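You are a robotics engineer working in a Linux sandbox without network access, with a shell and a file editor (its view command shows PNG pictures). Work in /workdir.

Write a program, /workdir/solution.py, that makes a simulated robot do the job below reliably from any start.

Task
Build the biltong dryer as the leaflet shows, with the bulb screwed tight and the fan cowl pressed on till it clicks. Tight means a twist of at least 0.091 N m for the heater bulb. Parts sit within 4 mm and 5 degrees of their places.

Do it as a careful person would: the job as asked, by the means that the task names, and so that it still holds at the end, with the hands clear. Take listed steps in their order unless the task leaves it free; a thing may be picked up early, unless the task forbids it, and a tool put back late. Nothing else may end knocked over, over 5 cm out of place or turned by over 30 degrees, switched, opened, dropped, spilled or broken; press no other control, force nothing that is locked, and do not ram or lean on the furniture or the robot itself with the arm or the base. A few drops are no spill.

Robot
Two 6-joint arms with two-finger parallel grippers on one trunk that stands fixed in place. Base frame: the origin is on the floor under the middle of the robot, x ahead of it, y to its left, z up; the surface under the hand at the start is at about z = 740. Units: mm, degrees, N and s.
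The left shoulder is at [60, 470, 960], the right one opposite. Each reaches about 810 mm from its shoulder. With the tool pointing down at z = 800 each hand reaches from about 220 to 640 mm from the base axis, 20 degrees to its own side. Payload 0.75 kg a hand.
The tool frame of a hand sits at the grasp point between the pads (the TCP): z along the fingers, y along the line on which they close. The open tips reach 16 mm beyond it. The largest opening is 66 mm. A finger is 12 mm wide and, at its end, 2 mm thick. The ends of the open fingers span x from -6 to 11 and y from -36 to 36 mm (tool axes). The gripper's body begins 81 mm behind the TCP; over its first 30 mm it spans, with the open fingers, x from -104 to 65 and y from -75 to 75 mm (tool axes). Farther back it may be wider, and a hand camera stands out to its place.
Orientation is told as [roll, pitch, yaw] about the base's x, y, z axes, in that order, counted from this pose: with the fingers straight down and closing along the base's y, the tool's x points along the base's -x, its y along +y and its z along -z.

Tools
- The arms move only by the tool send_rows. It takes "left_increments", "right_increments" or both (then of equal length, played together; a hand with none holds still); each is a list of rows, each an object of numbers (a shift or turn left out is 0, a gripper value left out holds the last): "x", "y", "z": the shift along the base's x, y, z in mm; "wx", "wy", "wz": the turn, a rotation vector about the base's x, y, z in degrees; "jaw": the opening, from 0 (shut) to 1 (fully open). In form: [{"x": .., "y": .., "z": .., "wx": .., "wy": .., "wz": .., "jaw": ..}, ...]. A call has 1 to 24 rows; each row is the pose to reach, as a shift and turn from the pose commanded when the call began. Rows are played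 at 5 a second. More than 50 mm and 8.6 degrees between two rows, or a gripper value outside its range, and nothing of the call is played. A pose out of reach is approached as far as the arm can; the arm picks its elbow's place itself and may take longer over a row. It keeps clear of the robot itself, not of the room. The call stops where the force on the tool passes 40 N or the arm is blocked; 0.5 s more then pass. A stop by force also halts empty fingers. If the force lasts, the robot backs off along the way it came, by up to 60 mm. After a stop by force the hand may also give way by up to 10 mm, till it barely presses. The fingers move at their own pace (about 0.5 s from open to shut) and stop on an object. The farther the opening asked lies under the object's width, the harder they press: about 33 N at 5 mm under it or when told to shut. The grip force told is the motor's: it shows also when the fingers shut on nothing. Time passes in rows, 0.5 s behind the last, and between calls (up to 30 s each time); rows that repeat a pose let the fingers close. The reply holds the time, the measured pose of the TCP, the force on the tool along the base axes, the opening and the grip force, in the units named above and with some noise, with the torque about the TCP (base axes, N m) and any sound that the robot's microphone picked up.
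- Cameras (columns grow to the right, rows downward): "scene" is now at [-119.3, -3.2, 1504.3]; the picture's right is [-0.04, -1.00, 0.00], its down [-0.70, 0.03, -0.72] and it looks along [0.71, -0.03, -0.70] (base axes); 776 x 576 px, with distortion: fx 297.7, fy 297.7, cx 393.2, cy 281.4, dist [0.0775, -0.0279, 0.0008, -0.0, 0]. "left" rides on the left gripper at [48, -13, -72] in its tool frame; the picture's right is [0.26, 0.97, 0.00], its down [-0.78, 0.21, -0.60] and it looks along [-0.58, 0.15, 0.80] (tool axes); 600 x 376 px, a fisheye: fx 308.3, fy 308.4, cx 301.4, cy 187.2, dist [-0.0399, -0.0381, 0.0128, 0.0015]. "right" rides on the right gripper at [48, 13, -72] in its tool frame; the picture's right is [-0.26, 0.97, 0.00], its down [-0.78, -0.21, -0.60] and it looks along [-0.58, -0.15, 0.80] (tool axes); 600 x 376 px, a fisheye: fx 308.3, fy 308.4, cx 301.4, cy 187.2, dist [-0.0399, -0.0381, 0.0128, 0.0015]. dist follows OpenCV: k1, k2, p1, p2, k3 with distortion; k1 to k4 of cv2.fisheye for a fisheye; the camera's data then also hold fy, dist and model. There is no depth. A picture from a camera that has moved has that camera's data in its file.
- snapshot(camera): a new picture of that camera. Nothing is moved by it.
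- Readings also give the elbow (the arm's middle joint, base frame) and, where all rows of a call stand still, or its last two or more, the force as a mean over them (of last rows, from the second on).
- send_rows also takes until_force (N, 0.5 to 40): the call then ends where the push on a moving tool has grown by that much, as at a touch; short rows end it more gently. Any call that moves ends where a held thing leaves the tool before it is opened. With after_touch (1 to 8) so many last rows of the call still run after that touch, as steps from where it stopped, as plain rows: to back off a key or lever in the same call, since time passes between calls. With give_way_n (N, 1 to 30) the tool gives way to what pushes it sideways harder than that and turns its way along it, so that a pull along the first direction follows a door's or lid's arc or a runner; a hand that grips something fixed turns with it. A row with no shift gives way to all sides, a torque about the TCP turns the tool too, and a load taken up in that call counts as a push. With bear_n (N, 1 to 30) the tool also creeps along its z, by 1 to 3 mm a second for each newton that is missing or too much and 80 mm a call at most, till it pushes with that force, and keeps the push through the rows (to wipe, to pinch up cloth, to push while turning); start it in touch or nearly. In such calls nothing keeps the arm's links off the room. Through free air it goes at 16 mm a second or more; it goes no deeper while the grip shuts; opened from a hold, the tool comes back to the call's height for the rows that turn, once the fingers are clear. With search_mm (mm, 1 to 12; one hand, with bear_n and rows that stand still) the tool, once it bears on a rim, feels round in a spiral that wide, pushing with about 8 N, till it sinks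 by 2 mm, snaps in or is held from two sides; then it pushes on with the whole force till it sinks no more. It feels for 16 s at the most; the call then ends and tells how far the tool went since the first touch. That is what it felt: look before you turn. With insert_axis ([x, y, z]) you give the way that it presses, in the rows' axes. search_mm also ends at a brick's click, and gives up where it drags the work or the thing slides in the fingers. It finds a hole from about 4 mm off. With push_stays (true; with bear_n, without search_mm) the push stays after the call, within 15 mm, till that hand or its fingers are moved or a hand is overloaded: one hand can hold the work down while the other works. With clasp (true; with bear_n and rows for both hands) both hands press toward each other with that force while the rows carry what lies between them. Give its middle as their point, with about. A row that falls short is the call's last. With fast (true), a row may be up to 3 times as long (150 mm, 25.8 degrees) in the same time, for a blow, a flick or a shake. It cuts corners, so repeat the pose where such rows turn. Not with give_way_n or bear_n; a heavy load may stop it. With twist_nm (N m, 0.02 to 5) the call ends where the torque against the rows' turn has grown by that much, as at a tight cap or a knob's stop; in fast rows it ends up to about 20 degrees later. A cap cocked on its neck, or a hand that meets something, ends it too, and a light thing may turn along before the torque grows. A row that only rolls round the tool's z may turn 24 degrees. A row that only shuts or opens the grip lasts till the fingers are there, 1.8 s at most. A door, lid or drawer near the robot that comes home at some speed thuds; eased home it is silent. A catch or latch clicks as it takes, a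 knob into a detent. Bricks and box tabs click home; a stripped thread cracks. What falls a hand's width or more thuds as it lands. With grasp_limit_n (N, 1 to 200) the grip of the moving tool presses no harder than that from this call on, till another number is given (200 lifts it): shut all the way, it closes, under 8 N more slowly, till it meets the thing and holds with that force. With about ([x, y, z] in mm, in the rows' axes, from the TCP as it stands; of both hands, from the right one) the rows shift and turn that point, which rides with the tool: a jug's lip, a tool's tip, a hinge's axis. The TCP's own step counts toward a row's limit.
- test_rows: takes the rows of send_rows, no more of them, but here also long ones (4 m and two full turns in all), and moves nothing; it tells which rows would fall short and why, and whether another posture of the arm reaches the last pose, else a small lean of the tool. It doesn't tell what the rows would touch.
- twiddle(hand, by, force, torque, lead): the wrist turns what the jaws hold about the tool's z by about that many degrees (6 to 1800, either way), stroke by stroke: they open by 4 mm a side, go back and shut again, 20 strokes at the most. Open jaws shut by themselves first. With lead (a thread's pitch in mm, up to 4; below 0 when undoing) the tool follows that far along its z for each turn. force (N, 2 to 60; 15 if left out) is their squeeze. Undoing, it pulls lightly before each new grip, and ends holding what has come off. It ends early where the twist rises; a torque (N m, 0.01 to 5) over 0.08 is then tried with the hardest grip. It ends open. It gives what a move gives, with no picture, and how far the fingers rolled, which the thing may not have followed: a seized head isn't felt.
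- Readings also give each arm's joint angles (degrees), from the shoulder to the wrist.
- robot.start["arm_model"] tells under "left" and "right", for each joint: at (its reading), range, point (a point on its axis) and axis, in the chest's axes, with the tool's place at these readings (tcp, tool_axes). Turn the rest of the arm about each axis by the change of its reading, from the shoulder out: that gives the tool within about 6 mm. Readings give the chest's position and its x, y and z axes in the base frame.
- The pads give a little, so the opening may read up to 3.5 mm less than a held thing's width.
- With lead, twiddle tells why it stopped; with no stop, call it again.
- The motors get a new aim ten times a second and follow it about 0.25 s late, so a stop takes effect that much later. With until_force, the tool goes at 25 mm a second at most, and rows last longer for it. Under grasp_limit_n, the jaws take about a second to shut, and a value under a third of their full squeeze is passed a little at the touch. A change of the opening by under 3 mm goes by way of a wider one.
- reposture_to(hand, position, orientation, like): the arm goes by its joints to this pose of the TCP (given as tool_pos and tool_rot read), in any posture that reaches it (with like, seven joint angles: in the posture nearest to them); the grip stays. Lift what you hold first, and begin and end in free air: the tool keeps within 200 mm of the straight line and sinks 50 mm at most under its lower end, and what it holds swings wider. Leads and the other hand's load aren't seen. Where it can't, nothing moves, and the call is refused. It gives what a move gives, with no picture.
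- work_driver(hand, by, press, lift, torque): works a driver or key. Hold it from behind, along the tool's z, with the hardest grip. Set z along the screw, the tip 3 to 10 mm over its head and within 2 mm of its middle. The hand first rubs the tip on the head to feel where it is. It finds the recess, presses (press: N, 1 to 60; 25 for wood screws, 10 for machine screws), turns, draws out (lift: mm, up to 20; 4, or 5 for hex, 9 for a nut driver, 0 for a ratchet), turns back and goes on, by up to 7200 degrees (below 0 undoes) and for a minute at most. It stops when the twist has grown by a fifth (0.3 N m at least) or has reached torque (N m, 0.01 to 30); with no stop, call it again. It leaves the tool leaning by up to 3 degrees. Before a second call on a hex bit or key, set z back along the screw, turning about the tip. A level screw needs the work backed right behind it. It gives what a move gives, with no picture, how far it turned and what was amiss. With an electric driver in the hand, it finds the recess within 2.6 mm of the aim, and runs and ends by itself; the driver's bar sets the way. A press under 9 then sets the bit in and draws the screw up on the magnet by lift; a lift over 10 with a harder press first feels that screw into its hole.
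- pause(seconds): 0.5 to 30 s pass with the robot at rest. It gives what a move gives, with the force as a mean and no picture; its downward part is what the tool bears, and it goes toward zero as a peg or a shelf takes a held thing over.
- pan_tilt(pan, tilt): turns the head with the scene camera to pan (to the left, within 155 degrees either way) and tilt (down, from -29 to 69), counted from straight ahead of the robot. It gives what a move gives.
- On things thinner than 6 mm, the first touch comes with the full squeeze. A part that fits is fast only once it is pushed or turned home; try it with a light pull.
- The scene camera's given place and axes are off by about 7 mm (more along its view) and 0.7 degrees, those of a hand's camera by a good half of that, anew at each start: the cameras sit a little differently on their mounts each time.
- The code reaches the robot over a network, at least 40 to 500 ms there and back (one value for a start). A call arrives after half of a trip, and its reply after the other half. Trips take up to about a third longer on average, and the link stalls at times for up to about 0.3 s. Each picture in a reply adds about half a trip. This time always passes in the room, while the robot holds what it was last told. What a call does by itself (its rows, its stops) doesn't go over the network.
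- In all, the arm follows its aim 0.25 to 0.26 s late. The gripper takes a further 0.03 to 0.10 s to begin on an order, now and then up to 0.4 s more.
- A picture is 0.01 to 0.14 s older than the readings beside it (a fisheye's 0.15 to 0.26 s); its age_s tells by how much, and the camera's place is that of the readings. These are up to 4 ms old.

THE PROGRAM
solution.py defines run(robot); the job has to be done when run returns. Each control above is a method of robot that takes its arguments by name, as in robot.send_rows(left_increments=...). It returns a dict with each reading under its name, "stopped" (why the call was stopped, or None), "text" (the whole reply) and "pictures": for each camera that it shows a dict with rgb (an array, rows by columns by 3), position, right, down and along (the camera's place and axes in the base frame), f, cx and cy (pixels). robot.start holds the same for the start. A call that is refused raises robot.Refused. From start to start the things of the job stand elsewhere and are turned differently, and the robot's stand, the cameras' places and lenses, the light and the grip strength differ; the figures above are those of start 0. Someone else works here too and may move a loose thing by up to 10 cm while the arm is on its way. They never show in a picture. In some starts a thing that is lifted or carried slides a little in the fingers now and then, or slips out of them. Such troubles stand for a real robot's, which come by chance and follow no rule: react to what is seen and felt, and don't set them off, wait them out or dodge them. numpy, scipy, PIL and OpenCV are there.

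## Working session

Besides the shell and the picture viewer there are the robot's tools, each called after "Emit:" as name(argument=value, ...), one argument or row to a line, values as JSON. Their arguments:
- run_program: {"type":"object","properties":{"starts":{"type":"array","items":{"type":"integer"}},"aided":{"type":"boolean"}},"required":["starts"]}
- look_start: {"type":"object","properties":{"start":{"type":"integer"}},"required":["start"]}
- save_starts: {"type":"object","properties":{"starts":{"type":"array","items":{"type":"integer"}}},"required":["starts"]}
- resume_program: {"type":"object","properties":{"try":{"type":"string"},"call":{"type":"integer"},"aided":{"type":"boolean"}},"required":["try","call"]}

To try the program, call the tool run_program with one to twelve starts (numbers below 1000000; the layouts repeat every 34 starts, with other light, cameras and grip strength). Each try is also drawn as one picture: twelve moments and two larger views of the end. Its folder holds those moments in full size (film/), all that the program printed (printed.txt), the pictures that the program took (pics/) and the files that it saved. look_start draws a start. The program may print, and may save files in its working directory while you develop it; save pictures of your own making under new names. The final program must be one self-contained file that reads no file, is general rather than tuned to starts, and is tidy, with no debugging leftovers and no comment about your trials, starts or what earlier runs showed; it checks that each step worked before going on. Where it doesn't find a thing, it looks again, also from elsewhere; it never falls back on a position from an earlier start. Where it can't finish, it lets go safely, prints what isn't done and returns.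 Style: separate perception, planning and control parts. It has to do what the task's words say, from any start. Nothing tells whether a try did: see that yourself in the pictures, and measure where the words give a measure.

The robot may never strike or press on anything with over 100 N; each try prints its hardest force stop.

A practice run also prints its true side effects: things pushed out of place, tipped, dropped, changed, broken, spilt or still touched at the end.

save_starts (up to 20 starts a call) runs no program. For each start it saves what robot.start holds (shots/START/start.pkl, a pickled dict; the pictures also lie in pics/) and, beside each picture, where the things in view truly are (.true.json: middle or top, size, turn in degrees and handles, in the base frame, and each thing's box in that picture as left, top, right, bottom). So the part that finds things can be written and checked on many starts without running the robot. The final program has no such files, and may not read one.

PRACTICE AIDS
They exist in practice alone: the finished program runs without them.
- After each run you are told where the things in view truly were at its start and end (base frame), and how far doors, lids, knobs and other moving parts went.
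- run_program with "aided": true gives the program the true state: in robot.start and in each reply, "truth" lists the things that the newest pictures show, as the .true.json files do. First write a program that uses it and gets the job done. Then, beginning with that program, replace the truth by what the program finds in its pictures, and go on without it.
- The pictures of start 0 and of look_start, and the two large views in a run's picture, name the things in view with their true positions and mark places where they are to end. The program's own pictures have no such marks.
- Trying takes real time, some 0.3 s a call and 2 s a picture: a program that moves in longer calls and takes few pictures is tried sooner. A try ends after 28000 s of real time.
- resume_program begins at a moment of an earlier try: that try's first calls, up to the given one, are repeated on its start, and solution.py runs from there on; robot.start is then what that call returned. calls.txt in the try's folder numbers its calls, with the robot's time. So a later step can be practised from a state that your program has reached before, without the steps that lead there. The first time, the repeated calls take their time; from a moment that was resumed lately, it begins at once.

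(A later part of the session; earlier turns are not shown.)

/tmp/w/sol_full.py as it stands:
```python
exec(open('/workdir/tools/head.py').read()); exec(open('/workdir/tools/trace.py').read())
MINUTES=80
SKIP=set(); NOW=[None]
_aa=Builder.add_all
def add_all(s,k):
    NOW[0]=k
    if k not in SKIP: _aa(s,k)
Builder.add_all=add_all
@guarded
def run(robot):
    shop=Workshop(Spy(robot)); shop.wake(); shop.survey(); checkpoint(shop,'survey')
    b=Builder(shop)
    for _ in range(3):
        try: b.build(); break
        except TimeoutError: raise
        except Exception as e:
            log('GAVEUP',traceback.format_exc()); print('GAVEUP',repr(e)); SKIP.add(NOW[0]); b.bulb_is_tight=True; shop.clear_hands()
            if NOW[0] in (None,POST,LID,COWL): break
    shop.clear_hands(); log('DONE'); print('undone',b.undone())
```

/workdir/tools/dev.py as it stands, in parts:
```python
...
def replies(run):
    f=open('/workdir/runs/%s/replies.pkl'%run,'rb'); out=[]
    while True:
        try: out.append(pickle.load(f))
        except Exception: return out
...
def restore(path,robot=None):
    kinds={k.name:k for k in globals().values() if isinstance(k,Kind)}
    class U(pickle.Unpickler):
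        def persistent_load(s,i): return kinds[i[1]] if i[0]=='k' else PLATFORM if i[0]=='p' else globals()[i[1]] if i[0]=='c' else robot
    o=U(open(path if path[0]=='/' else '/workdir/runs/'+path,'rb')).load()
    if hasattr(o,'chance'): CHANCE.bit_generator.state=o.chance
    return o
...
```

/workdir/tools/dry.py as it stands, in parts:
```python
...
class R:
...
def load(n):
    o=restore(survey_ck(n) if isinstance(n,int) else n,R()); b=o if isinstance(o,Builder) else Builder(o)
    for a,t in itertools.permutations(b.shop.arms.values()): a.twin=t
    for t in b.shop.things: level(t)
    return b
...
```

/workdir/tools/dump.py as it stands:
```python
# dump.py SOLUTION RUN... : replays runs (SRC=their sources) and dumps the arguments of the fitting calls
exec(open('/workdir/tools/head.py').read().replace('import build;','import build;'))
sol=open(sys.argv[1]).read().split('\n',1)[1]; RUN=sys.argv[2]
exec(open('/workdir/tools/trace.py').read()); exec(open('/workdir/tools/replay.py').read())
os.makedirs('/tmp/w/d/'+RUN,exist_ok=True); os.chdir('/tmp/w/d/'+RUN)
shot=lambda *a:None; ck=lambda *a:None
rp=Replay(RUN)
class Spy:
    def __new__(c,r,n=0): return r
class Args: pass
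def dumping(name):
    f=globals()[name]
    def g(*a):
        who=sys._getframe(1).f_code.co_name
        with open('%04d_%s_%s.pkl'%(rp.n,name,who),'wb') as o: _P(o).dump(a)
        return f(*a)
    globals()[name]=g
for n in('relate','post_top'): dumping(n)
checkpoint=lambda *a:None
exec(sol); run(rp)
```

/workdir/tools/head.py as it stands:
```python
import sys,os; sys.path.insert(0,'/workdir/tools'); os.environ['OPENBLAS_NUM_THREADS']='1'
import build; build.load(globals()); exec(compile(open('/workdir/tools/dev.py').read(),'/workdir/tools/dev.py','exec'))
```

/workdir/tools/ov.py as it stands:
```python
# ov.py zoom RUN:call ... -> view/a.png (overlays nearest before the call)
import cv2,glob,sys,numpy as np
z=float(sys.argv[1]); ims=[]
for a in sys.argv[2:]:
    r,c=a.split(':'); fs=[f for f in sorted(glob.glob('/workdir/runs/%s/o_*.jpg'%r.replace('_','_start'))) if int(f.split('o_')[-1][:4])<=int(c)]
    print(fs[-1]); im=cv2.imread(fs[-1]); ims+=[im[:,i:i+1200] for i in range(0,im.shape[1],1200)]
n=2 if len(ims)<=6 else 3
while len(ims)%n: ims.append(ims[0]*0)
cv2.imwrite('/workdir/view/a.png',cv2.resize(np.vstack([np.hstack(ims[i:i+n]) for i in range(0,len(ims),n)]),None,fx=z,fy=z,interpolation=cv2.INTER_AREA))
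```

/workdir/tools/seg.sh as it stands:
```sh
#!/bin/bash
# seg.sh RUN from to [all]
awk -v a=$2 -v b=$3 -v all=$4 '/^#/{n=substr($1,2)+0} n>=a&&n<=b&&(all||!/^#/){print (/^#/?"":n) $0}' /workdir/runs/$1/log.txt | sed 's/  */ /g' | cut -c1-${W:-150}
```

```bash
cd /workdir; cat > tools/tr.py <<'E'
# tr.py RUN from to names... : true places relative to the base
import sys,pickle,numpy as np
f=open('/workdir/runs/%s/replies.pkl'%sys.argv[1],'rb'); n=-1; A,B=map(int,sys.argv[2:4]); last=None
while True:
    try: name,kw,rep=pickle.load(f)
    except Exception: break
    n+=1
    if not A<=n<=B: continue
    T=rep.get('truth') or []; b=[t for t in T if t['name']=='dryer base']
    if not b: continue
    b=b[0]; a=np.radians((b['yaw']+30)%180-30); R=np.array([[np.cos(a),np.sin(a)],[-np.sin(a),np.cos(a)]])
    s=' '.join('%s(%d,%d,%d)'%(t['name'].split()[-1][:3],*(R@(np.array(t['centre'][:2])-b['centre'][:2])).round(),t['centre'][2]) for t in T if any(w in t['name'] for w in sys.argv[4:]))
    if s!=last: print(n,[int(v) for v in b['centre'][:2]],int(b['yaw']),s)
    last=s
E
python tools/tr.py 042_start48 655 783 hanging lid notched; tools/seg.sh 042_start48 660 720 | grep -v find_in;  tools/seg.sh 042_start36 871 927 | grep -v find_in; python tools/tr.py 042_start36 880 927 hanging notched
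```

```text
655 [373, 55] -95 pan(-1,55,855) pan(1,-54,855) rod(49,0,932) rod(-50,-1,931) rod(0,-2,931) lid(271,57,754)
656 [373, 55] -95 pan(-1,55,855) pan(1,-54,855) rod(50,-1,931) rod(-50,-1,931) rod(0,-2,931) lid(271,57,754)
669 [373, 55] -95 pan(-1,55,855) pan(1,-54,855) rod(50,-1,931) rod(-50,-1,931) rod(0,-2,931) lid(270,57,755)
670 [373, 55] -95 pan(-1,55,855) pan(1,-54,855) rod(50,-1,931) rod(-50,-1,931) rod(0,-2,931) lid(271,57,785)
671 [373, 55] -95 pan(-1,55,855) pan(1,-54,855) rod(50,-1,931) rod(-50,-1,931) rod(0,-2,931) lid(220,27,1001)
672 [373, 55] -95 pan(-1,55,855) pan(1,-54,855) rod(50,-1,931) rod(-50,-1,931) rod(0,-2,931) lid(0,1,973)
673 [373, 55] -95 pan(-1,55,855) pan(1,-54,855) rod(50,-1,931) rod(-50,-1,931) rod(0,-2,931) lid(0,1,974)
676 [373, 55] -95 pan(-1,55,855) pan(1,-54,855) rod(50,-1,931) rod(-50,-1,931) rod(0,-2,931) lid(-2,-3,969)
677 [373, 55] -95 pan(-1,55,855) pan(1,-54,855) rod(50,-1,931) rod(-50,-1,931) rod(0,-2,931) lid(-3,-3,969)
679 [373, 55] -95 pan(-1,55,855) pan(1,-54,855) rod(50,-1,931) rod(-50,-1,931) rod(0,-2,931) lid(-5,-3,955)
680 [373, 55] -95 pan(-1,55,855) pan(1,-54,855) rod(50,-1,931) rod(-50,-1,931) rod(0,-2,931) lid(-5,-4,957)
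683 [373, 55] -95 pan(-1,55,855) pan(1,-54,855) rod(50,-1,931) rod(-50,-1,931) rod(0,-2,931) lid(2,-4,958)
684 [373, 55] -95 pan(-1,55,855) pan(1,-55,855) rod(50,-1,931) rod(-50,-1,931) rod(0,-2,931) lid(1,-4,957)
685 [373, 55] -95 pan(-1,55,855) pan(1,-54,855) rod(50,-1,931) rod(-50,-1,931) rod(0,-2,931) lid(2,-4,956)
686 [373, 55] -95 pan(-1,55,855) pan(1,-54,855) rod(50,-1,931) rod(-50,-1,931) rod(0,-2,931) lid(2,-3,956)
688 [373, 55] -95 pan(-1,55,855) pan(1,-54,855) rod(50,-1,931) rod(-50,-1,931) rod(0,-2,931) lid(2,-4,957)
692 [373, 55] -95 pan(-1,55,855) pan(2,-54,855) rod(50,-1,931) rod(-50,-1,931) rod(0,-2,931) lid(3,-4,953)
693 [373, 55] -95 pan(-1,55,855) pan(2,-54,855) rod(50,-1,931) rod(-50,-1,931) rod(0,-2,931) lid(3,-3,950)
694 [373, 55] -95 pan(-1,55,855) pan(2,-55,855) rod(50,-1,931) rod(-49,-1,932) rod(0,-2,932) lid(4,-3,951)
696 [373, 55] -95 pan(-1,55,855) pan(2,-55,855) rod(50,-1,931) rod(-49,-1,931) rod(0,-2,931) lid(3,-4,952)
698 [373, 55] -95 pan(-1,55,855) pan(2,-55,855) rod(50,-1,931) rod(-49,-1,931) rod(0,-2,931) lid(3,-4,951)
699 [373, 55] -95 pan(-1,55,855) pan(2,-53,855) rod(50,0,931) rod(-49,0,931) rod(0,-1,931) lid(3,2,950)
700 [373, 55] -95 pan(-1,55,855) pan(2,-54,855) rod(50,0,931) rod(-49,-1,931) rod(0,-2,931) lid(1,2,951)
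701 [373, 55] -95 pan(-1,55,855) pan(2,-54,855) rod(50,0,931) rod(-49,-1,931) rod(0,-1,931) lid(1,2,950)
702 [373, 55] -95 pan(-1,55,855) pan(2,-54,855) rod(50,0,931) rod(-49,-1,931) rod(0,-2,931) lid(2,2,951)
703 [373, 55] -95 pan(-1,55,855) pan(2,-54,855) rod(50,-1,931) rod(-49,-1,931) rod(0,-2,931) lid(1,3,947)
704 [373, 55] -95 pan(-1,56,855) pan(2,-53,855) rod(50,1,931) rod(-49,0,931) rod(0,0,931) lid(2,5,945)
705 [373, 55] -95 pan(-1,55,855) pan(2,-54,855) rod(50,-1,931) rod(-49,-1,931) rod(0,-2,931) lid(0,3,947)
706 [373, 55] -95 pan(-1,55,855) pan(2,-53,855) rod(50,0,931) rod(-49,0,931) rod(0,-1,931) lid(2,4,945)
707 [373, 55] -95 pan(-1,55,855) pan(2,-54,855) rod(50,0,931) rod(-49,0,931) rod(0,-1,931) lid(2,4,946)
708 [373, 55] -95 pan(-1,55,855) pan(2,-54,855) rod(50,-1,931) rod(-49,-1,931) rod(0,-2,931) lid(2,3,946)
709 [373, 55] -95 pan(-1,55,855) pan(2,-54,855) rod(50,0,931) rod(-49,-1,931) rod(0,-2,931) lid(2,4,945)
710 [373, 55] -95 pan(-1,55,855) pan(2,-54,855) rod(50,0,931) rod(-49,-1,931) rod(0,-1,931) lid(2,3,946)
711 [373, 55] -95 pan(-1,55,855) pan(2,-55,855) rod(50,-2,931) rod(-50,-3,931) rod(0,-3,931) lid(1,1,944)
715 [373, 55] -95 pan(-1,55,855) pan(2,-55,855) rod(50,-3,931) rod(-50,-3,931) rod(0,-3,931) lid(1,1,943)
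739 [373, 55] -95 pan(1,54,855) pan(2,-56,855) rod(52,-4,931) rod(-49,-4,931) rod(1,-5,931) lid(4,-2,944)
742 [373, 55] -95 pan(1,53,855) pan(2,-57,855) rod(53,-5,932) rod(-48,-6,932) rod(3,-7,932) lid(5,-5,944)
743 [373, 55] -95 pan(1,55,855) pan(2,-55,855) rod(52,-4,931) rod(-48,-4,931) rod(1,-4,932) lid(3,-2,944)
745 [373, 55] -95 pan(1,55,855) pan(2,-54,855) rod(51,-2,931) rod(-48,-2,931) rod(1,-3,931) lid(1,0,944)
769 [373, 55] -95 pan(1,55,855) pan(2,-55,855) rod(51,-3,931) rod(-48,-3,931) rod(1,-4,932) lid(2,-1,944)
770 [373, 55] -95 pan(1,55,855) pan(2,-55,855) rod(51,-3,931) rod(-48,-3,931) rod(1,-3,931) lid(3,0,944)
771 [373, 55] -95 pan(1,55,855) pan(2,-55,855) rod(51,-3,931) rod(-48,-3,931) rod(1,-3,931) lid(2,-1,944)
773 [373, 55] -95 pan(1,55,855) pan(2,-54,855) rod(51,-2,931) rod(-48,-2,931) rod(1,-3,931) lid(2,1,944)
775 [373, 55] -95 pan(1,55,855) pan(2,-54,855) rod(51,-2,931) rod(-48,-2,931) rod(1,-3,931) lid(2,0,944)
776 [373, 55] -95 pan(1,55,855) pan(2,-54,855) rod(51,-2,931) rod(-48,-2,931) rod(1,-2,931) lid(2,1,944)
777 [373, 55] -95 pan(1,55,855) pan(2,-55,855) rod(51,-3,931) rod(-48,-3,931) rod(1,-3,931) lid(1,0,943)
660 relate rod:0.91(123)/0.82(107) base:0.00(0)/0.83(31) post:0.38(46)/0.62(60) post:0.27(22)/0.43(3) post:0.00(0)/0.64(18) post:0.00(0)/0.73(67) mesh
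660CHECK rod [-1.6 0.6 0.1 0.3 -0. 0.4]
660CHECKPOINT 660 rod
660TAKE lid [342. 333. 754.1] yaw -67.7 lean 0.1 [0.77 0.85] left tilt 37 roll 0
665 refine lid:0.96(220) (0.1 -2.9 -0.7 -0.2 0.2 -0.1)
668 settled [ 0.3 -0.7 0. -0.1 0. 0.3]
675 relate lid:0.77(219)/0.91(95) base:0.00(0)/0.87(49) post:0.00(0)/0.53(66) post:0.00(0)/0.51(140) post:0.00(0)/0.57(200) post:0.00(0)/0.10(6) mesh 
675 SIGHT [-3.6 -1.9 30.7 -0.1 0.2 0.1]
676 settled [-0.2 0.2 0.1 0.1 -0. 0. ]
678 relate lid:0.73(220)/0.66(70) base:0.00(0)/0.85(49) post:0.00(0)/0.48(59) post:0.00(0)/0.50(143) post:0.00(0)/0.54(199) post:0.00(0)/0.00(0) mesh 
678 SIGHT [-2.9 -3.7 25.4 4.7 -3.1 -0.5]
682 settled [-0. 0.4 -0.2 -0. -0. 0. ]
691 settled [ 0.7 0.5 -0.6 0.3 0.1 0.2]
698 settled [ 0.2 0.1 -0.5 0.3 0.2 0.1]
702 settled [-0.5 -0.2 -0.7 0.3 0. 0.1]
710 settled [-0.2 0.1 -0.6 0.3 0. 0.1]
713 relate lid:0.77(220)/0.70(66) base:0.00(0)/0.83(48) post:0.00(0)/0.54(52) post:0.00(0)/0.50(120) post:0.00(0)/0.54(162) post:0.00(0)/0.00(0) mesh 
713 SIGHT [-0.3 -0.3 0.5 -0.1 -0.2 -0.2]
713 settled [-0.3 0.3 -0.5 -0.2 0.1 0.2]
713INSERTED [-0.6 -0.4 0.1 -0.1 -0. -0.2]
719 relate lid:0.78(216)/0.69(66) base:0.00(0)/0.83(48) post:0.00(0)/0.50(52) post:0.00(0)/0.36(117) post:0.00(0)/0.54(160) post:0.17(2)/0.00(0) mesh 
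719CHECK lid [-0.9 -0.8 0.3 -0. -0.2 -0.2]
719CHECKPOINT 719 lid
719TAKE fan [ 613.7 -480.9 749.9] yaw 19.0 lean 0.3 [0.6 0.75] right tilt 52 roll 0
871 relate rod:0.96(111)/0.90(85) base:0.00(0)/0.71(10) post:0.00(0)/0.42(65) post:0.66(46)/0.53(15) post:0.57(36)/0.68(49) post:0.00(4)/0.70(19) mesh
871CHECK rod [-0. 0.8 0.4 0.1 -0.1 0. ]
871CHECKPOINT 871 rod
871TAKE rod [ 611.8 -381.5 746.8] yaw 60.0 lean 0.0 [0.76 0.96] right tilt 45 roll 0
875 refine rod:0.96(135) (1.8 2.9 -0.7 -0.5 0.3 -0.2)
877 settled [ 0.4 0.2 0.5 -0.1 -0.1 -0.1]
885 relate rod:0.61(98)/0.52(134) base:0.00(0)/0.85(23) post:0.45(40)/0.63(98) post:0.38(41)/0.33(5) post:0.00(0)/0.55(164) post:0.30(6)/0.56(5) mesh 
885 SIGHT [ 2.9 2.4 38.5 -0. -0.8 -0.4]
886 settled [ 0.6 0.9 1.3 0.2 -0. -0.2]
888 relate rod:0.61(101)/0.66(85) base:0.00(0)/0.85(23) post:0.39(42)/0.58(100) post:0.31(60)/0.00(0) post:0.00(0)/0.47(165) post:0.57(19)/0.33(2) mes
888 SIGHT [-0.7 0.4 12.3 0.2 0. 0.5]
889 CARRIED [ 1.4 1.6 1.5 -0. -0.3 0.1] dq [ 0.2 -0.1 0. 0.2 -0.1 -0.1]
891 relate rod:0.56(97)/0.50(20) base:0.00(0)/0.81(23) post:0.33(39)/0.56(94) post:0.04(22)/0.43(3) post:0.00(0)/0.49(165) post:0.38(12)/0.25(4) mesh 
891 SIGHT [0.5 1.2 1.3 0.1 0.5 0.2]
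892 settled [ 0.9 -0.9 -1.5 0.2 -0.2 0. ]
892INSERTED [ 1.1 0.7 0.8 -0.1 0.2 -0.1]
898 relate rod:0.97(127)/0.27(33) base:0.00(0)/0.82(24) post:0.32(27)/0.59(101) post:0.07(11)/0.38(4) post:0.68(15)/0.55(164) post:0.49(86)/0.64(7) me
898CHECK rod [ 0.5 1.3 2.5 0.3 0.9 -0.1]
898CHECKPOINT 898 rod
898TAKE rod [ 469.5 -321.5 745. ] yaw 0.3 lean 0.2 [0.81 0.95] right tilt 45 roll 0
903 refine rod:0.97(128) (-2.4 1.1 1.8 0 0.2 -0.1)
906 settled [ 1.1 -0.1 -0.5 0.1 0. -0.1]
914 relate rod:0.83(95)/0.87(115) base:0.00(0)/0.80(26) post:0.60(41)/0.51(158) post:0.54(24)/0.00(1) post:0.00(0)/0.66(185) post:0.00(0)/0.55(25) mes
914 SIGHT [ 0.9 0.5 29.9 0.3 -0.9 -0.5]
916 settled [ 0.4 0. 0.4 -0.2 0.3 0.1]
918 relate rod:0.74(97)/0.77(66) base:0.00(0)/0.77(26) post:0.41(47)/0.54(158) post:0.64(24)/0.00(0) post:0.00(0)/0.70(184) post:0.00(0)/0.59(25) mesh
918 SIGHT [ 0.1 0.1 13.8 -0.2 0.1 -0.1]
919 CARRIED [ 0.6 1.2 1.4 0.1 -0.2 0. ] dq [ 0.1 -0.1 0.1 0.3 -0.1 -0.1]
921 relate rod:0.49(93)/0.82(35) base:0.00(0)/0.80(26) post:0.05(15)/0.55(154) post:0.25(16)/0.00(0) post:0.57(71)/0.59(183) post:0.00(0)/0.52(25) mes
921 SIGHT [-0.1 1.2 1.2 0.2 0.2 0.2]
922 settled [ 0.9 0.2 -2.2 0.1 -0.2 -0. ]
922INSERTED [-0.2 0.3 1.3 -0.1 0.2 0. ]
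880 [359, 120] 179 pan(-1,-55,855) pan(-1,55,855) rod(123,-91,1006) rod(104,-444,745) rod(49,0,931)
881 [359, 120] 179 pan(-1,-55,855) pan(-1,55,855) rod(-2,4,966) rod(104,-444,745) rod(49,0,931)
882 [359, 120] 179 pan(-1,-55,855) pan(-1,55,855) rod(-2,4,968) rod(104,-444,745) rod(49,0,931)
886 [359, 120] 179 pan(-1,-55,855) pan(-1,55,855) rod(0,1,942) rod(104,-444,745) rod(49,0,931)
889 [359, 120] 179 pan(-1,-54,855) pan(-1,56,855) rod(-1,3,931) rod(104,-444,745) rod(49,1,931)
892 [359, 120] 179 pan(-1,-55,855) pan(-1,55,855) rod(-1,3,931) rod(104,-444,745) rod(49,1,931)
893 [359, 120] 179 pan(-1,-55,855) pan(-1,55,855) rod(-1,3,932) rod(104,-444,745) rod(49,1,931)
894 [359, 120] 179 pan(-1,-55,855) pan(-1,55,855) rod(-1,3,931) rod(104,-444,745) rod(49,1,931)
907 [359, 120] 179 pan(-1,-55,855) pan(-1,55,855) rod(-1,3,931) rod(104,-445,745) rod(49,1,931)
908 [359, 120] 179 pan(-1,-55,855) pan(-1,55,855) rod(-1,3,931) rod(102,-443,776) rod(49,1,931)
909 [359, 120] 179 pan(-1,-55,855) pan(-1,55,855) rod(-1,3,931) rod(82,-246,953) rod(49,1,931)
910 [359, 120] 179 pan(-1,-55,855) pan(-1,55,855) rod(-1,3,931) rod(-50,3,959) rod(49,1,931)
911 [359, 120] 179 pan(-1,-55,855) pan(-1,55,855) rod(-1,3,931) rod(-50,2,960) rod(49,1,931)
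915 [359, 120] 179 pan(-1,-55,855) pan(-1,55,855) rod(-1,3,931) rod(-50,0,942) rod(49,1,931)
916 [359, 120] 179 pan(-1,-55,855) pan(-1,55,855) rod(-1,3,931) rod(-49,1,944) rod(49,1,931)
919 [359, 120] 179 pan(-1,-54,855) pan(-1,56,855) rod(-1,5,931) rod(-50,2,931) rod(49,2,931)
920 [359, 120] 179 pan(-1,-54,855) pan(-1,55,855) rod(-1,4,931) rod(-50,2,931) rod(49,2,931)
922 [359, 120] 179 pan(0,-54,855) pan(-1,55,855) rod(-1,4,931) rod(-50,2,932) rod(49,2,931)
923 [359, 120] 179 pan(0,-54,855) pan(-1,55,855) rod(-1,4,931) rod(-50,2,931) rod(49,3,931)
```

```bash
cd /workdir; cat > tools/rodbias.py <<'E'
import sys,pickle,glob,re,numpy as np
V=lambda s: np.array([float(x) for x in re.search(r'\[(.*?)\]',s)[1].split()])
for d in sorted(glob.glob('/workdir/runs/%s*'%sys.argv[1])):
    f=open(d+'/replies.pkl','rb'); TR=[]
    while True:
        try: name,kw,rep=pickle.load(f)
        except Exception: break
        TR.append(rep.get('truth') or (TR[-1] if TR else []))
    ck=max(glob.glob(d+'/ck*.pkl'),key=lambda s:int(s.split('ck')[-1][:-4]))
    if 'restore' not in globals(): A=sys.argv; sys.argv=A[:1]; exec(open('/workdir/tools/dry.py').read()); sys.argv=A
    P=restore(ck,R()).base.pose; c=0; on=False; out=[]
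    for l in open(d+'/log.txt'):
        if l[0]=='#': c=int(l.split()[0][1:])
        if l.startswith('TAKE'):
            on=l.startswith('TAKE rod'); out.append('\n   '+' '.join(l.split()[-5:]) if on else '')
        if on and ('SIGHT' in l or 'CHECK rod' in l):
            T=TR[c]+TR[c-1]+TR[c-2]; v=V(l); B=[t for t in T if t['name']=='dryer base']
            if not B or abs(v[0])>20: continue
            b=np.array(B[0]['centre'][:2])
            ps=[(P[:2,:2].T@(np.array(t['centre'][:2])-b),t['centre'][2]) for t in T if 'hanging' in t['name'] and t['centre'][2]>925]
            if v[2]>8 and ps: x=max(ps,key=lambda p:p[1])[0][0]
            ps=[p for p in ps if abs(p[0][0]-x)<20]
            if ps: out.append('%d %s%.1f/%.1f'%(c,l.strip()[0],v[0],ps[0][0][1]))
    print(d[-7:],*[o for o in out if o])
E
python tools/rodbias.py 042 | grep -v "roll -\?[0-9]* *$"
```

```text
Traceback (most recent call last):
  File "/workdir/tools/rodbias.py", line 17, in <module>
    T=TR[c]+TR[c-1]+TR[c-2]; v=V(l); B=[t for t in T if t['name']=='dryer base']
                               ~^^^
TypeError: 'bool' object is not callable
```

```bash
cd /workdir; sed -i 's/^V=lambda/VV=lambda/; s/v=V(l)/v=VV(l)/' tools/rodbias.py; python tools/rodbias.py 042 | grep -v "roll -\?[0-9]* *$" | sed 's/ [0-9]* \([SC]\)/ \1/2g'
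```

```text
start36 
   left tilt 14 roll 0 859 S1.8/1.9 S1.3/0.9 S-0.3/-2.1 C-0.0/-0.1 
   right tilt 45 roll 0 885 S2.9/4.0 S-0.7/1.0 S0.5/3.0 C0.5/3.0 
   right tilt 45 roll 0 914 S0.9/2.1 S0.1/1.1 S-0.1/2.1 C1.0/2.1
start46 
   right tilt 7 roll 0 683 S-1.8/-2.2 S-0.7/-1.2 S1.6/0.8 C-1.1/-1.1 
   right tilt 38 roll -6 712 S-3.4/-3.9 S-0.3/-0.9 S-0.2/-0.9 C0.8/1.0 
start47 
   left tilt 14 roll 0 718 S2.0/2.0 S-0.8/-1.0 S-1.1/-3.0 C-1.1/-1.9 
   left tilt 29 roll 0 748 S-0.8/-1.6 S-0.2/-0.7 S-0.5/-1.7 C0.4/-0.7 
   left tilt 16 roll -6 774 S-3.8/-4.2 S-0.1/-0.2 S-1.4/-1.1 C-1.3/-1.2
start48 
   right tilt 22 roll 0 592 S-4.2/-4.3 S-0.5/-1.4 S-1.9/-1.4 C-1.5/-1.4 
   right tilt 45 roll -6 618 S-7.4/-7.9 S0.2/-0.1 S-2.0/-1.9 C-1.5/-2.0 
   right tilt 38 roll 6 645 S-7.2/-6.6 S0.4/1.4 S-0.9/0.3 C-1.6/-0.6
start49 
   right tilt 29 roll 0 636 S0.7/0.0 S0.0/-1.0 S-0.5/-0.0 C-1.1/-1.0 
   left tilt 22 roll 0 664 S0.8/1.0 S0.3/-0.0 S-1.1/-2.0 C-0.1/-0.0 
   right tilt 29 roll 0 690 S-0.9/0.0 S0.4/1.0 S0.1/0.0 C-0.4/0.0
start50 
   left tilt 0 roll 0 586 S-1.4/-3.1 S0.6/-0.2 S-1.3/-2.1 C1.0/-0.2 
   left tilt 14 roll 0 632 S-1.4/-1.7 S-0.5/-0.8 S0.4/0.2 C-0.2/0.3 
   left tilt 0 roll 0 708 S0.7/-0.8 S-0.7/-1.0 S-0.3/-1.0 C-0.4/-0.9
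start51 
   left tilt 23 roll -6 855 S-4.7/-5.2 S-0.3/-0.2 S0.1/-1.2 C-1.3/-1.2 
   right tilt 45 roll 0 881 S-0.4/-5.8 S-3.5/-4.9 S0.4/-0.8 C-0.7/-0.8 
   right tilt 37 roll 0 906 S-2.0/-3.0 S2.0/0.0 S3.1/-2.0 C-4.6/-5.0 C-4.0/-5.0 
   left tilt 7 roll 0 944 S-0.4/0.0 S-0.2/0.0 S1.3/1.0 C-1.0/-1.0
start52 
   left tilt 14 roll 0 682 S-3.0/-3.9 S0.6/0.0 S-1.7/-3.0 C-0.5/-1.0 
   left tilt 22 roll 0 710 S1.4/0.9 S1.4/-0.2 S-0.9/-2.2 C-0.2/-2.2 
   right tilt 37 roll 0 736 S4.6/5.2 S0.2/1.2 S0.3/1.2 C0.5/1.2
start53 
   left tilt 7 roll 0 619 S-3.3/-3.9 S-0.2/-1.0 S0.4/0.1 C0.9/0.1 
   left tilt 7 roll 0 645 S-1.2/-0.8 S-0.6/0.2 S0.6/1.2 C0.8/1.2 
   right tilt 37 roll 0 669 S-0.0/-1.1 S0.2/-1.2 S-0.2/-1.1 C-1.1/-1.1
start54 
   right tilt 29 roll 0 679 S-1.7/-0.6 S0.7/1.5 S1.7/2.4 C-0.2/0.4 
   right tilt 37 roll 0 707 S-0.3/0.0 S0.2/1.0 S-1.7/0.0 C1.8/2.0 
   left tilt 45 roll 0 744 C-9.5/2.0 
   left tilt 36 roll -20 757 S0.4/-1.4 S-1.5/-1.4 S0.3/-1.4 C-0.5/-1.4
start55 
   left tilt 7 roll 0 607 S3.3/3.2 S1.1/1.2 S-1.3/-0.9 C0.3/0.1 
   right tilt 37 roll 0 658 S2.4/1.8 S0.6/-0.1 S0.8/0.9 C2.3/1.9 
   right tilt 37 roll 0 730 S0.3/0.0 S1.3/0.1 S0.3/0.0 C0.9/0.1
start56 
   right tilt 45 roll 0 599 S-1.2/-1.1 S-0.2/-0.2 S0.5/-1.2 C-1.0/-1.2 
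   left tilt 15 roll 13 625 S-0.2/0.1 S0.0/1.2 S0.3/1.1 C0.5/1.1 
   left tilt 48 roll 20 658 S-1.8/-3.0 S1.4/0.0 S0.7/-2.0 C-1.5/-2.0
```

```bash
cd /workdir; python tools/ov.py .6 042_51:881 042_51:912 042_36:891 042_36:898; ls runs/042_start51 | grep o_091; tools/seg.sh 042_start51 868 921 | cut -c1-60,130-260 | grep -v settled; W=400 tools/seg.sh 042_start51 868 921 | grep relate | sed 's/base:.*) (\(.*\)) (/(\1) (/'
```

```text
/workdir/runs/042_start51/o_0881_relate.jpg
/workdir/runs/042_start51/o_0912_relate.jpg
/workdir/runs/042_start36/o_0891_relate.jpg
/workdir/runs/042_start36/o_0897_relate.jpg
o_0912_find_in_hand.jpg
o_0912_relate.jpg
o_0919_relate.jpg
871 refine rod:0.97(125) (-6.3 5.5 2.5 0.1 0.3 0.4)
881 find_in_hand rod:0.73(93) (1.5 0.5 1.3 0.1 1.8 0.2)
881 find_in_hand rod:0.70(93) (-0.9 0.8 -1.2 0.2 2.3 0.4)
881 find_in_hand rod:0.60(93) (-3 1 -3.3 0.3 2.7 0.6)
881 relate rod:0.75(92)/0.56(143) base:0.00(0)/0.72(14) postt:0.75(81)/0.59(54) m
881 SIGHT [-0.4 -0.3 25.7 -0.2 -0.6 0.4]
884 find_in_hand rod:0.68(97) (-1.6 0.1 0.6 0.1 0 0.2)
884 find_in_hand rod:0.70(97) (-3.7 0.3 -1.4 0.4 1.5 0.5)
884 find_in_hand rod:0.70(95) (-6.8 0.7 -3.9 0.4 1.4 0.6)
884 relate rod:0.79(100)/0.72(98) base:0.00(0)/0.72(14) post:0.71(99)/0.65(50) me
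884 relate rod:0.79(99)/0.70(99) base:0.00(0)/0.50(14) post:0.75(98)/0.59(50) mes
884 SIGHT [-3.5 1.4 14. -0. -0.3 -0.5]
885 CARRIED [ 0.5 -0.3 2.2 -0.2 0.4 0. ] dq [ 0.1 -0.2 0.2 -
887 find_in_hand rod:0.81(113) (0.2 -0.1 -0.3 0 1.2 0)
887 find_in_hand rod:0.82(113) (-2.6 0.4 -2.9 0 1.3 0.1)
887 find_in_hand rod:0.82(114) (-5.4 0.8 -5.3 0 1.7 0.2)
887 relate rod:0.81(113)/0.78(54) base:0.00(0)/0.67(14) post:0.66(118)/0.51(57) m
887 SIGHT [ 0.4 0.4 1.5 -0.1 -0.6 0.2]
887INSERTED [ 1.2 -0.3 3.3 -0.2 -0.4 0.2]
893 relate rod:0.97(150)/0.86(45) base:0.00(0)/0.67(14) postt:0.62(86)/0.55(60) m
893CHECK rod [-0.7 0.2 0.7 0.1 -0.1 0.6]
893CHECKPOINT 893 rod
893TAKE rod [ 282.6 -251.8 742.9] yaw -81.9 lean 0.3 [0.82 0
896 refine rod:0.97(126) (-0.2 5.6 2.4 0.2 0 0.3)
906 find_in_hand rod:0.90(89) (1.9 0.5 0.3 0.3 0.3 0.4)
906 relate rod:0.83(91)/0.72(107) base:0.00(0)/0.86(25) post0.61(32)/0.59(37) mes
906 SIGHT [-2. -1.2 25.1 -0.1 0.2 -0.4]
909 find_in_hand rod:0.91(89) (-0.5 0.5 -1.7 0.1 1 0.2)
909 relate rod:0.94(90)/0.88(124) base:0.00(0)/0.86(25) post0.57(43)/0.64(29) mes
909 SIGHT [ 2. -0.6 13. 0.1 -0.4 0.1]
910 CARRIED [-0.4 0.4 1.4 -0.1 0.5 -0. ] dq [ 0.1 -0.2 0.4 -
912 find_in_hand rod:0.91(89) (-1.1 0.4 -0.7 0 1.1 0.1)
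912 relate rod:0.86(89)/0.85(116) base:0.00(0)/0.87(26) post0.58(46)/0.84(21) mes
912 SIGHT [ 3.1 0.5 1. -0. -0.1 0.2]
914INSERTED [ 1.1 -0.9 4.8 -0.9 0. -0.1]
920 relate rod:0.97(127)/0.95(119) base:0.00(0)/0.86(25) post:0.52(121)/0.66(37) 
920 relate rod:0.97(127)/0.96(120) base:0.00(0)/0.86(25) post:0.52(122)/0.66(37) 
920CHECK rod [-4.6 -0.2 1. 0.3 0. -0.1]
920TROUBLE the rod doesn't sit in its place
881 relate rod:0.75(92)/0.56(143) (1 -0.8 1.8 0 0.1 -0.1) (0.8 0.6 1.8 -0.3 0.7 -0.2)
884 relate rod:0.79(100)/0.72(98) (0.8 -0.8 1.7 0.1 0.3 -0.1) (-3.3 0 3 0.1 -0.2 0.2)
884 relate rod:0.79(99)/0.70(99) (0 -0.1 0.1 0 0.1 0) (0 0 -0.2 0.1 0.1 0.1)
887 relate rod:0.81(113)/0.78(54) (0.7 -0.9 1.8 0.1 0.2 -0.1) (0 -0.1 0.3 -0.1 0.9 -0.1)
893 relate rod:0.97(150)/0.86(45) (-0.7 0.8 -2.2 0.1 0 0.1) (0.5 -0.9 2.9 0 0 0.3)
906 relate rod:0.83(91)/0.72(107) (0.2 -1.1 1.8 0.1 0.1 0) (0.6 -0.1 3.8 0.2 -0.3 0.3)
909 relate rod:0.94(90)/0.88(124) (0.3 -1.2 1.7 0.2 0 -0.1) (0.4 0.1 -0.8 0 0.4 0.1)
912 relate rod:0.86(89)/0.85(116) (0.2 -1.3 1.8 0.2 -0.2 -0.2) (1.9 0.1 -1.5 0.1 0.5 0)
920 relate rod:0.97(127)/0.95(119) (-0.8 0.4 -1.8 0.2 -0.1 0) (-3.3 -1.1 2.9 0 0.1 0.1)
920 relate rod:0.97(127)/0.96(120) (-0.1 0.1 -0.2 0.1 0 0) (0 0 0.1 0 0 0)
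```

View /workdir/view/a.png

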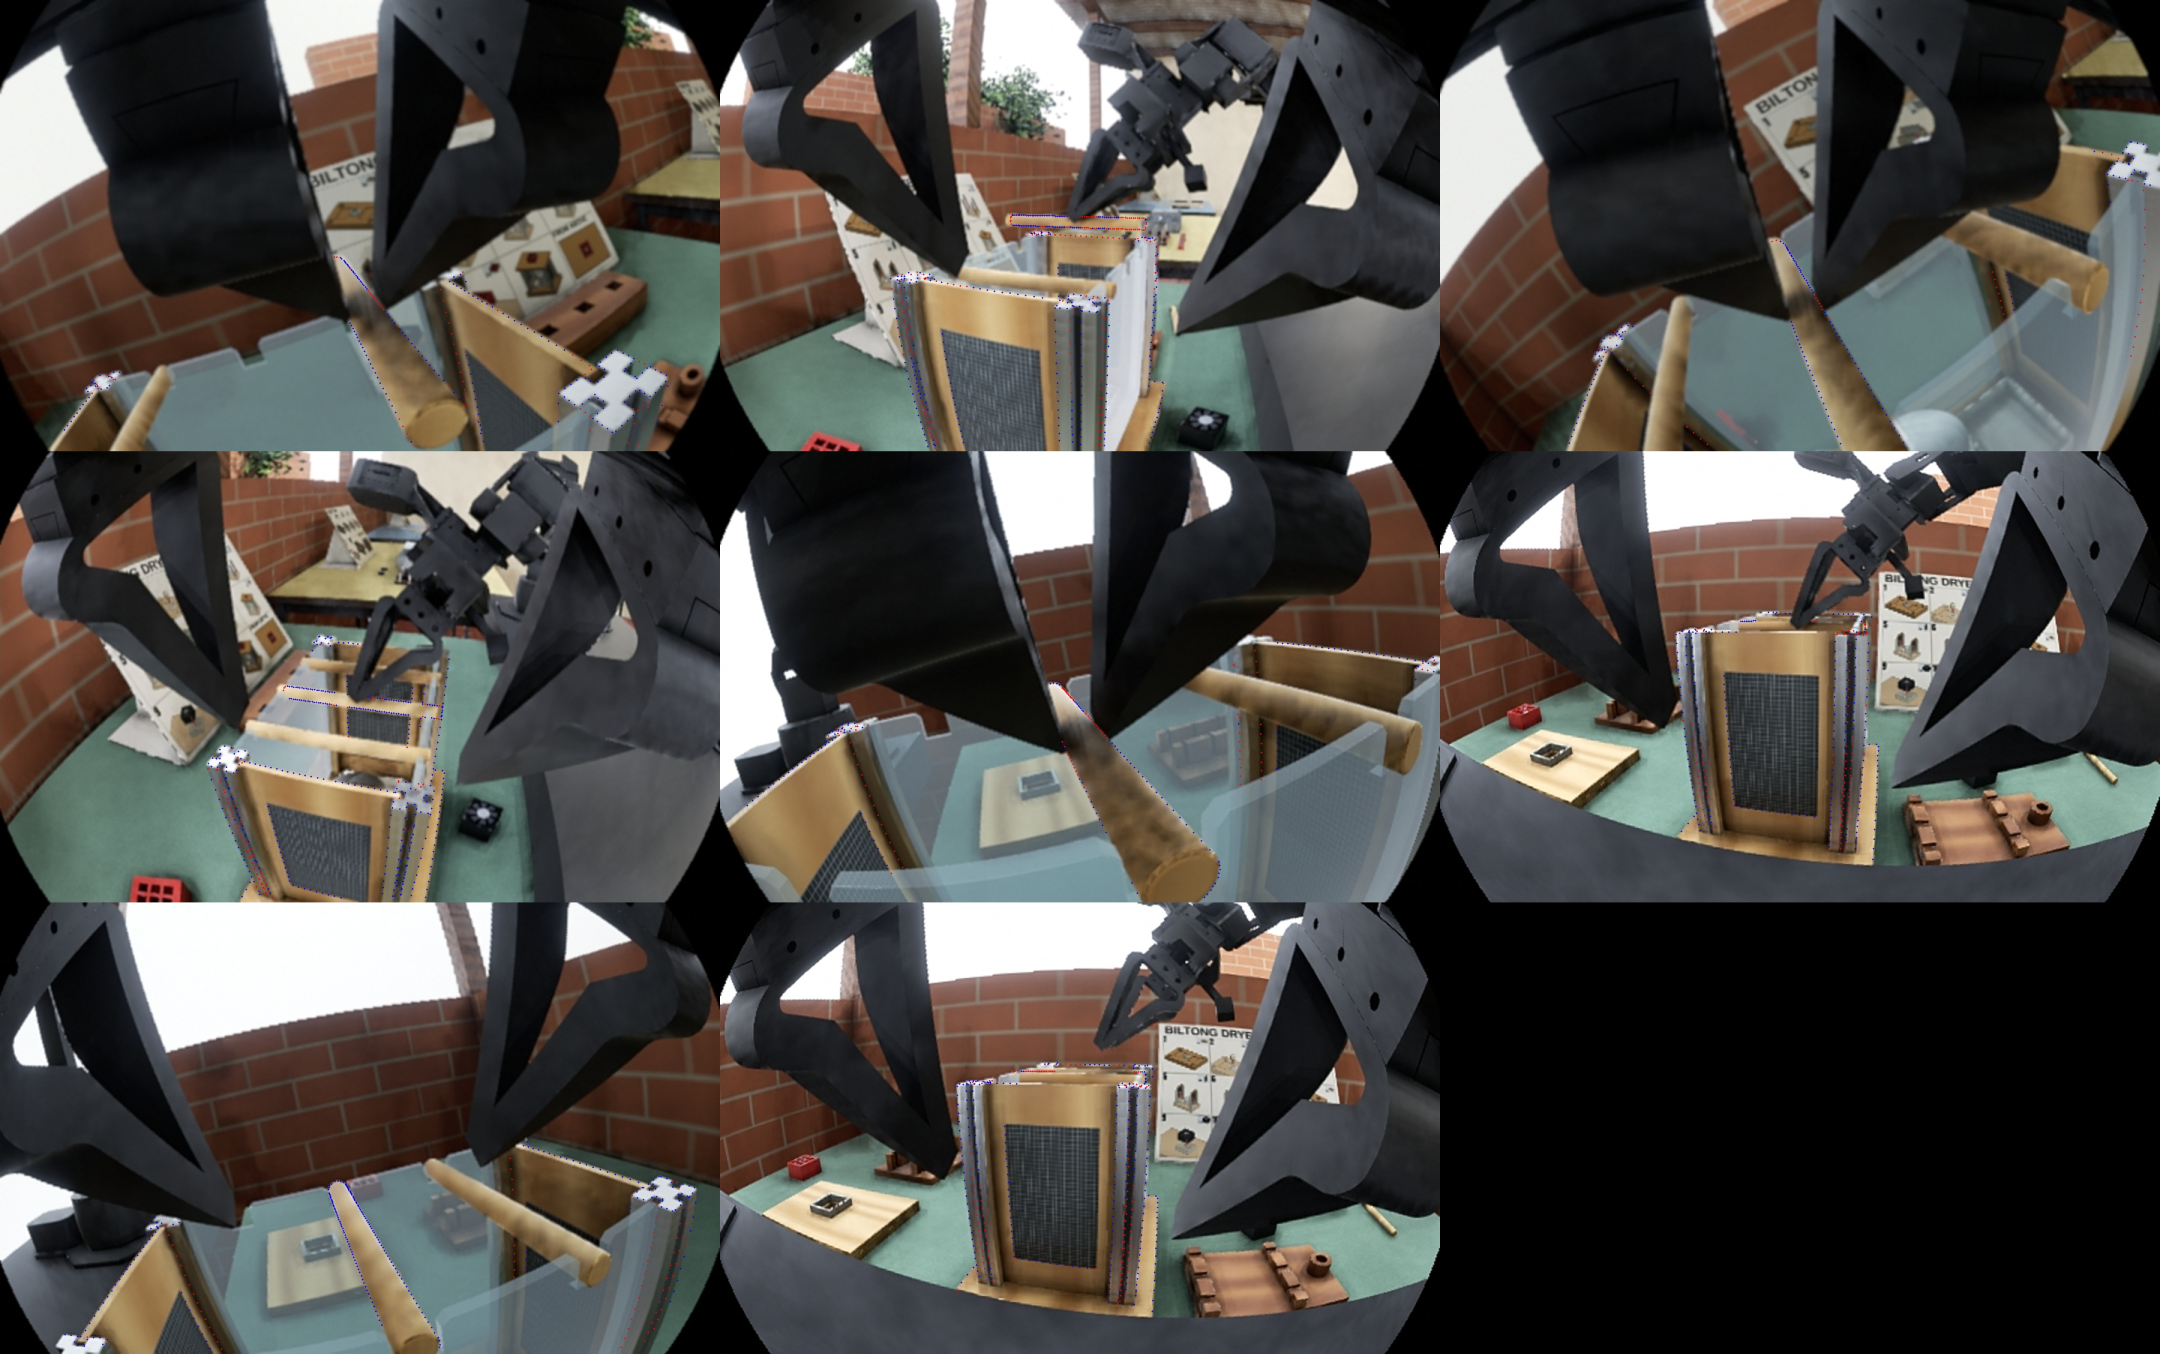

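```bash
cd /workdir; W=330 tools/seg.sh 042_start52 748 790 | grep -v -E "settled|find_in" | sed 's/post:0.00(0)\//p/g'; python tools/ov.py .45 042_52:766 042_52:808 042_36:942; for r in 51 36; do (SRC=/tmp/w/src_042 nohup python tools/dump.py /tmp/w/sol_full.py 042_start$r > /tmp/w/dump$r.txt 2>&1; SRC=/tmp/w/src_042 nohup python tools/dump.py /tmp/w/sol_full.py 042_start$((r==51?52:56)) > /tmp/w/dumpb$r.txt 2>&1 ) > /dev/null 2>&1 & done
```

```text
749 relate rod:0.96(132)/0.79(116) base:0.00(0)/0.43(3) post:0.43(52)/0.49(78) post:0.44(48)/0.60(21) post:0.78(19)/0.48(104) p0.46(9) mesh :0.82(30)/0.92(47) mesh :0.84(27)/0.59(13) (-0.2 -1 0.7 -0.3 0 0) (0.5 0.6 0.4 0 0.5 0.3)
749CHECK rod [ 0.5 -0.5 1. -0.3 0.5 0.3]
749CHECKPOINT 749 rod
749TAKE lid [401.7 444.7 754. ] yaw 90.8 lean 0.1 [0.73 0.79] left tilt 14 roll 0
754 refine lid:0.95(249) (1 0.3 0.1 -0.1 0.1 0)
763 relate lid:0.70(284)/0.80(121) base:0.00(0)/0.00(0) p0.00(0) p0.47(56) p0.23(44) p0.00(0) mesh :0.00(0)/0.20(1) mesh :0.00(0)/0.00(0) (-0.8 -0.4 0.5 0 -0.2 0.1) (-0.2 0 -0.4 0 0 0.2)
763 SIGHT [-0.8 0.3 29.2 -0.1 0.1 -0.6]
766 relate lid:0.66(284)/0.85(133) base:0.00(0)/0.00(0) p0.00(0) p0.31(45) p0.26(15) p0.00(0) mesh :0.00(0)/0.00(0) mesh :0.00(0)/0.00(0) (-0.8 -0.4 0.5 0 -0.1 0) (0 0 0 0 0 0)
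766TROUBLE the dryer isn't where it was
775REFOUND base [376.3 100.1 764.2] yaw 3.5 lean 0.1 [0.7 0.66]
780 relate lid:0.70(284)/0.77(104) base:0.00(0)/0.00(0) p0.00(0) p0.24(38) p0.30(53) p0.00(0) mesh :0.00(0)/0.00(0) mesh :0.00(0)/0.00(1) (-0.8 -0.7 0.1 0 -0.1 0) (0 0 0 0 0 0)
780TROUBLE the dryer isn't where it was
789REFOUND base [376.2 98.3 764.1] yaw 3.4 lean 0.0 [0.7 0.65]
/workdir/runs/042_start52/o_0766_relate.jpg
/workdir/runs/042_start52/o_0808_relate.jpg
/workdir/runs/042_start36/o_0942_relate.jpg
```

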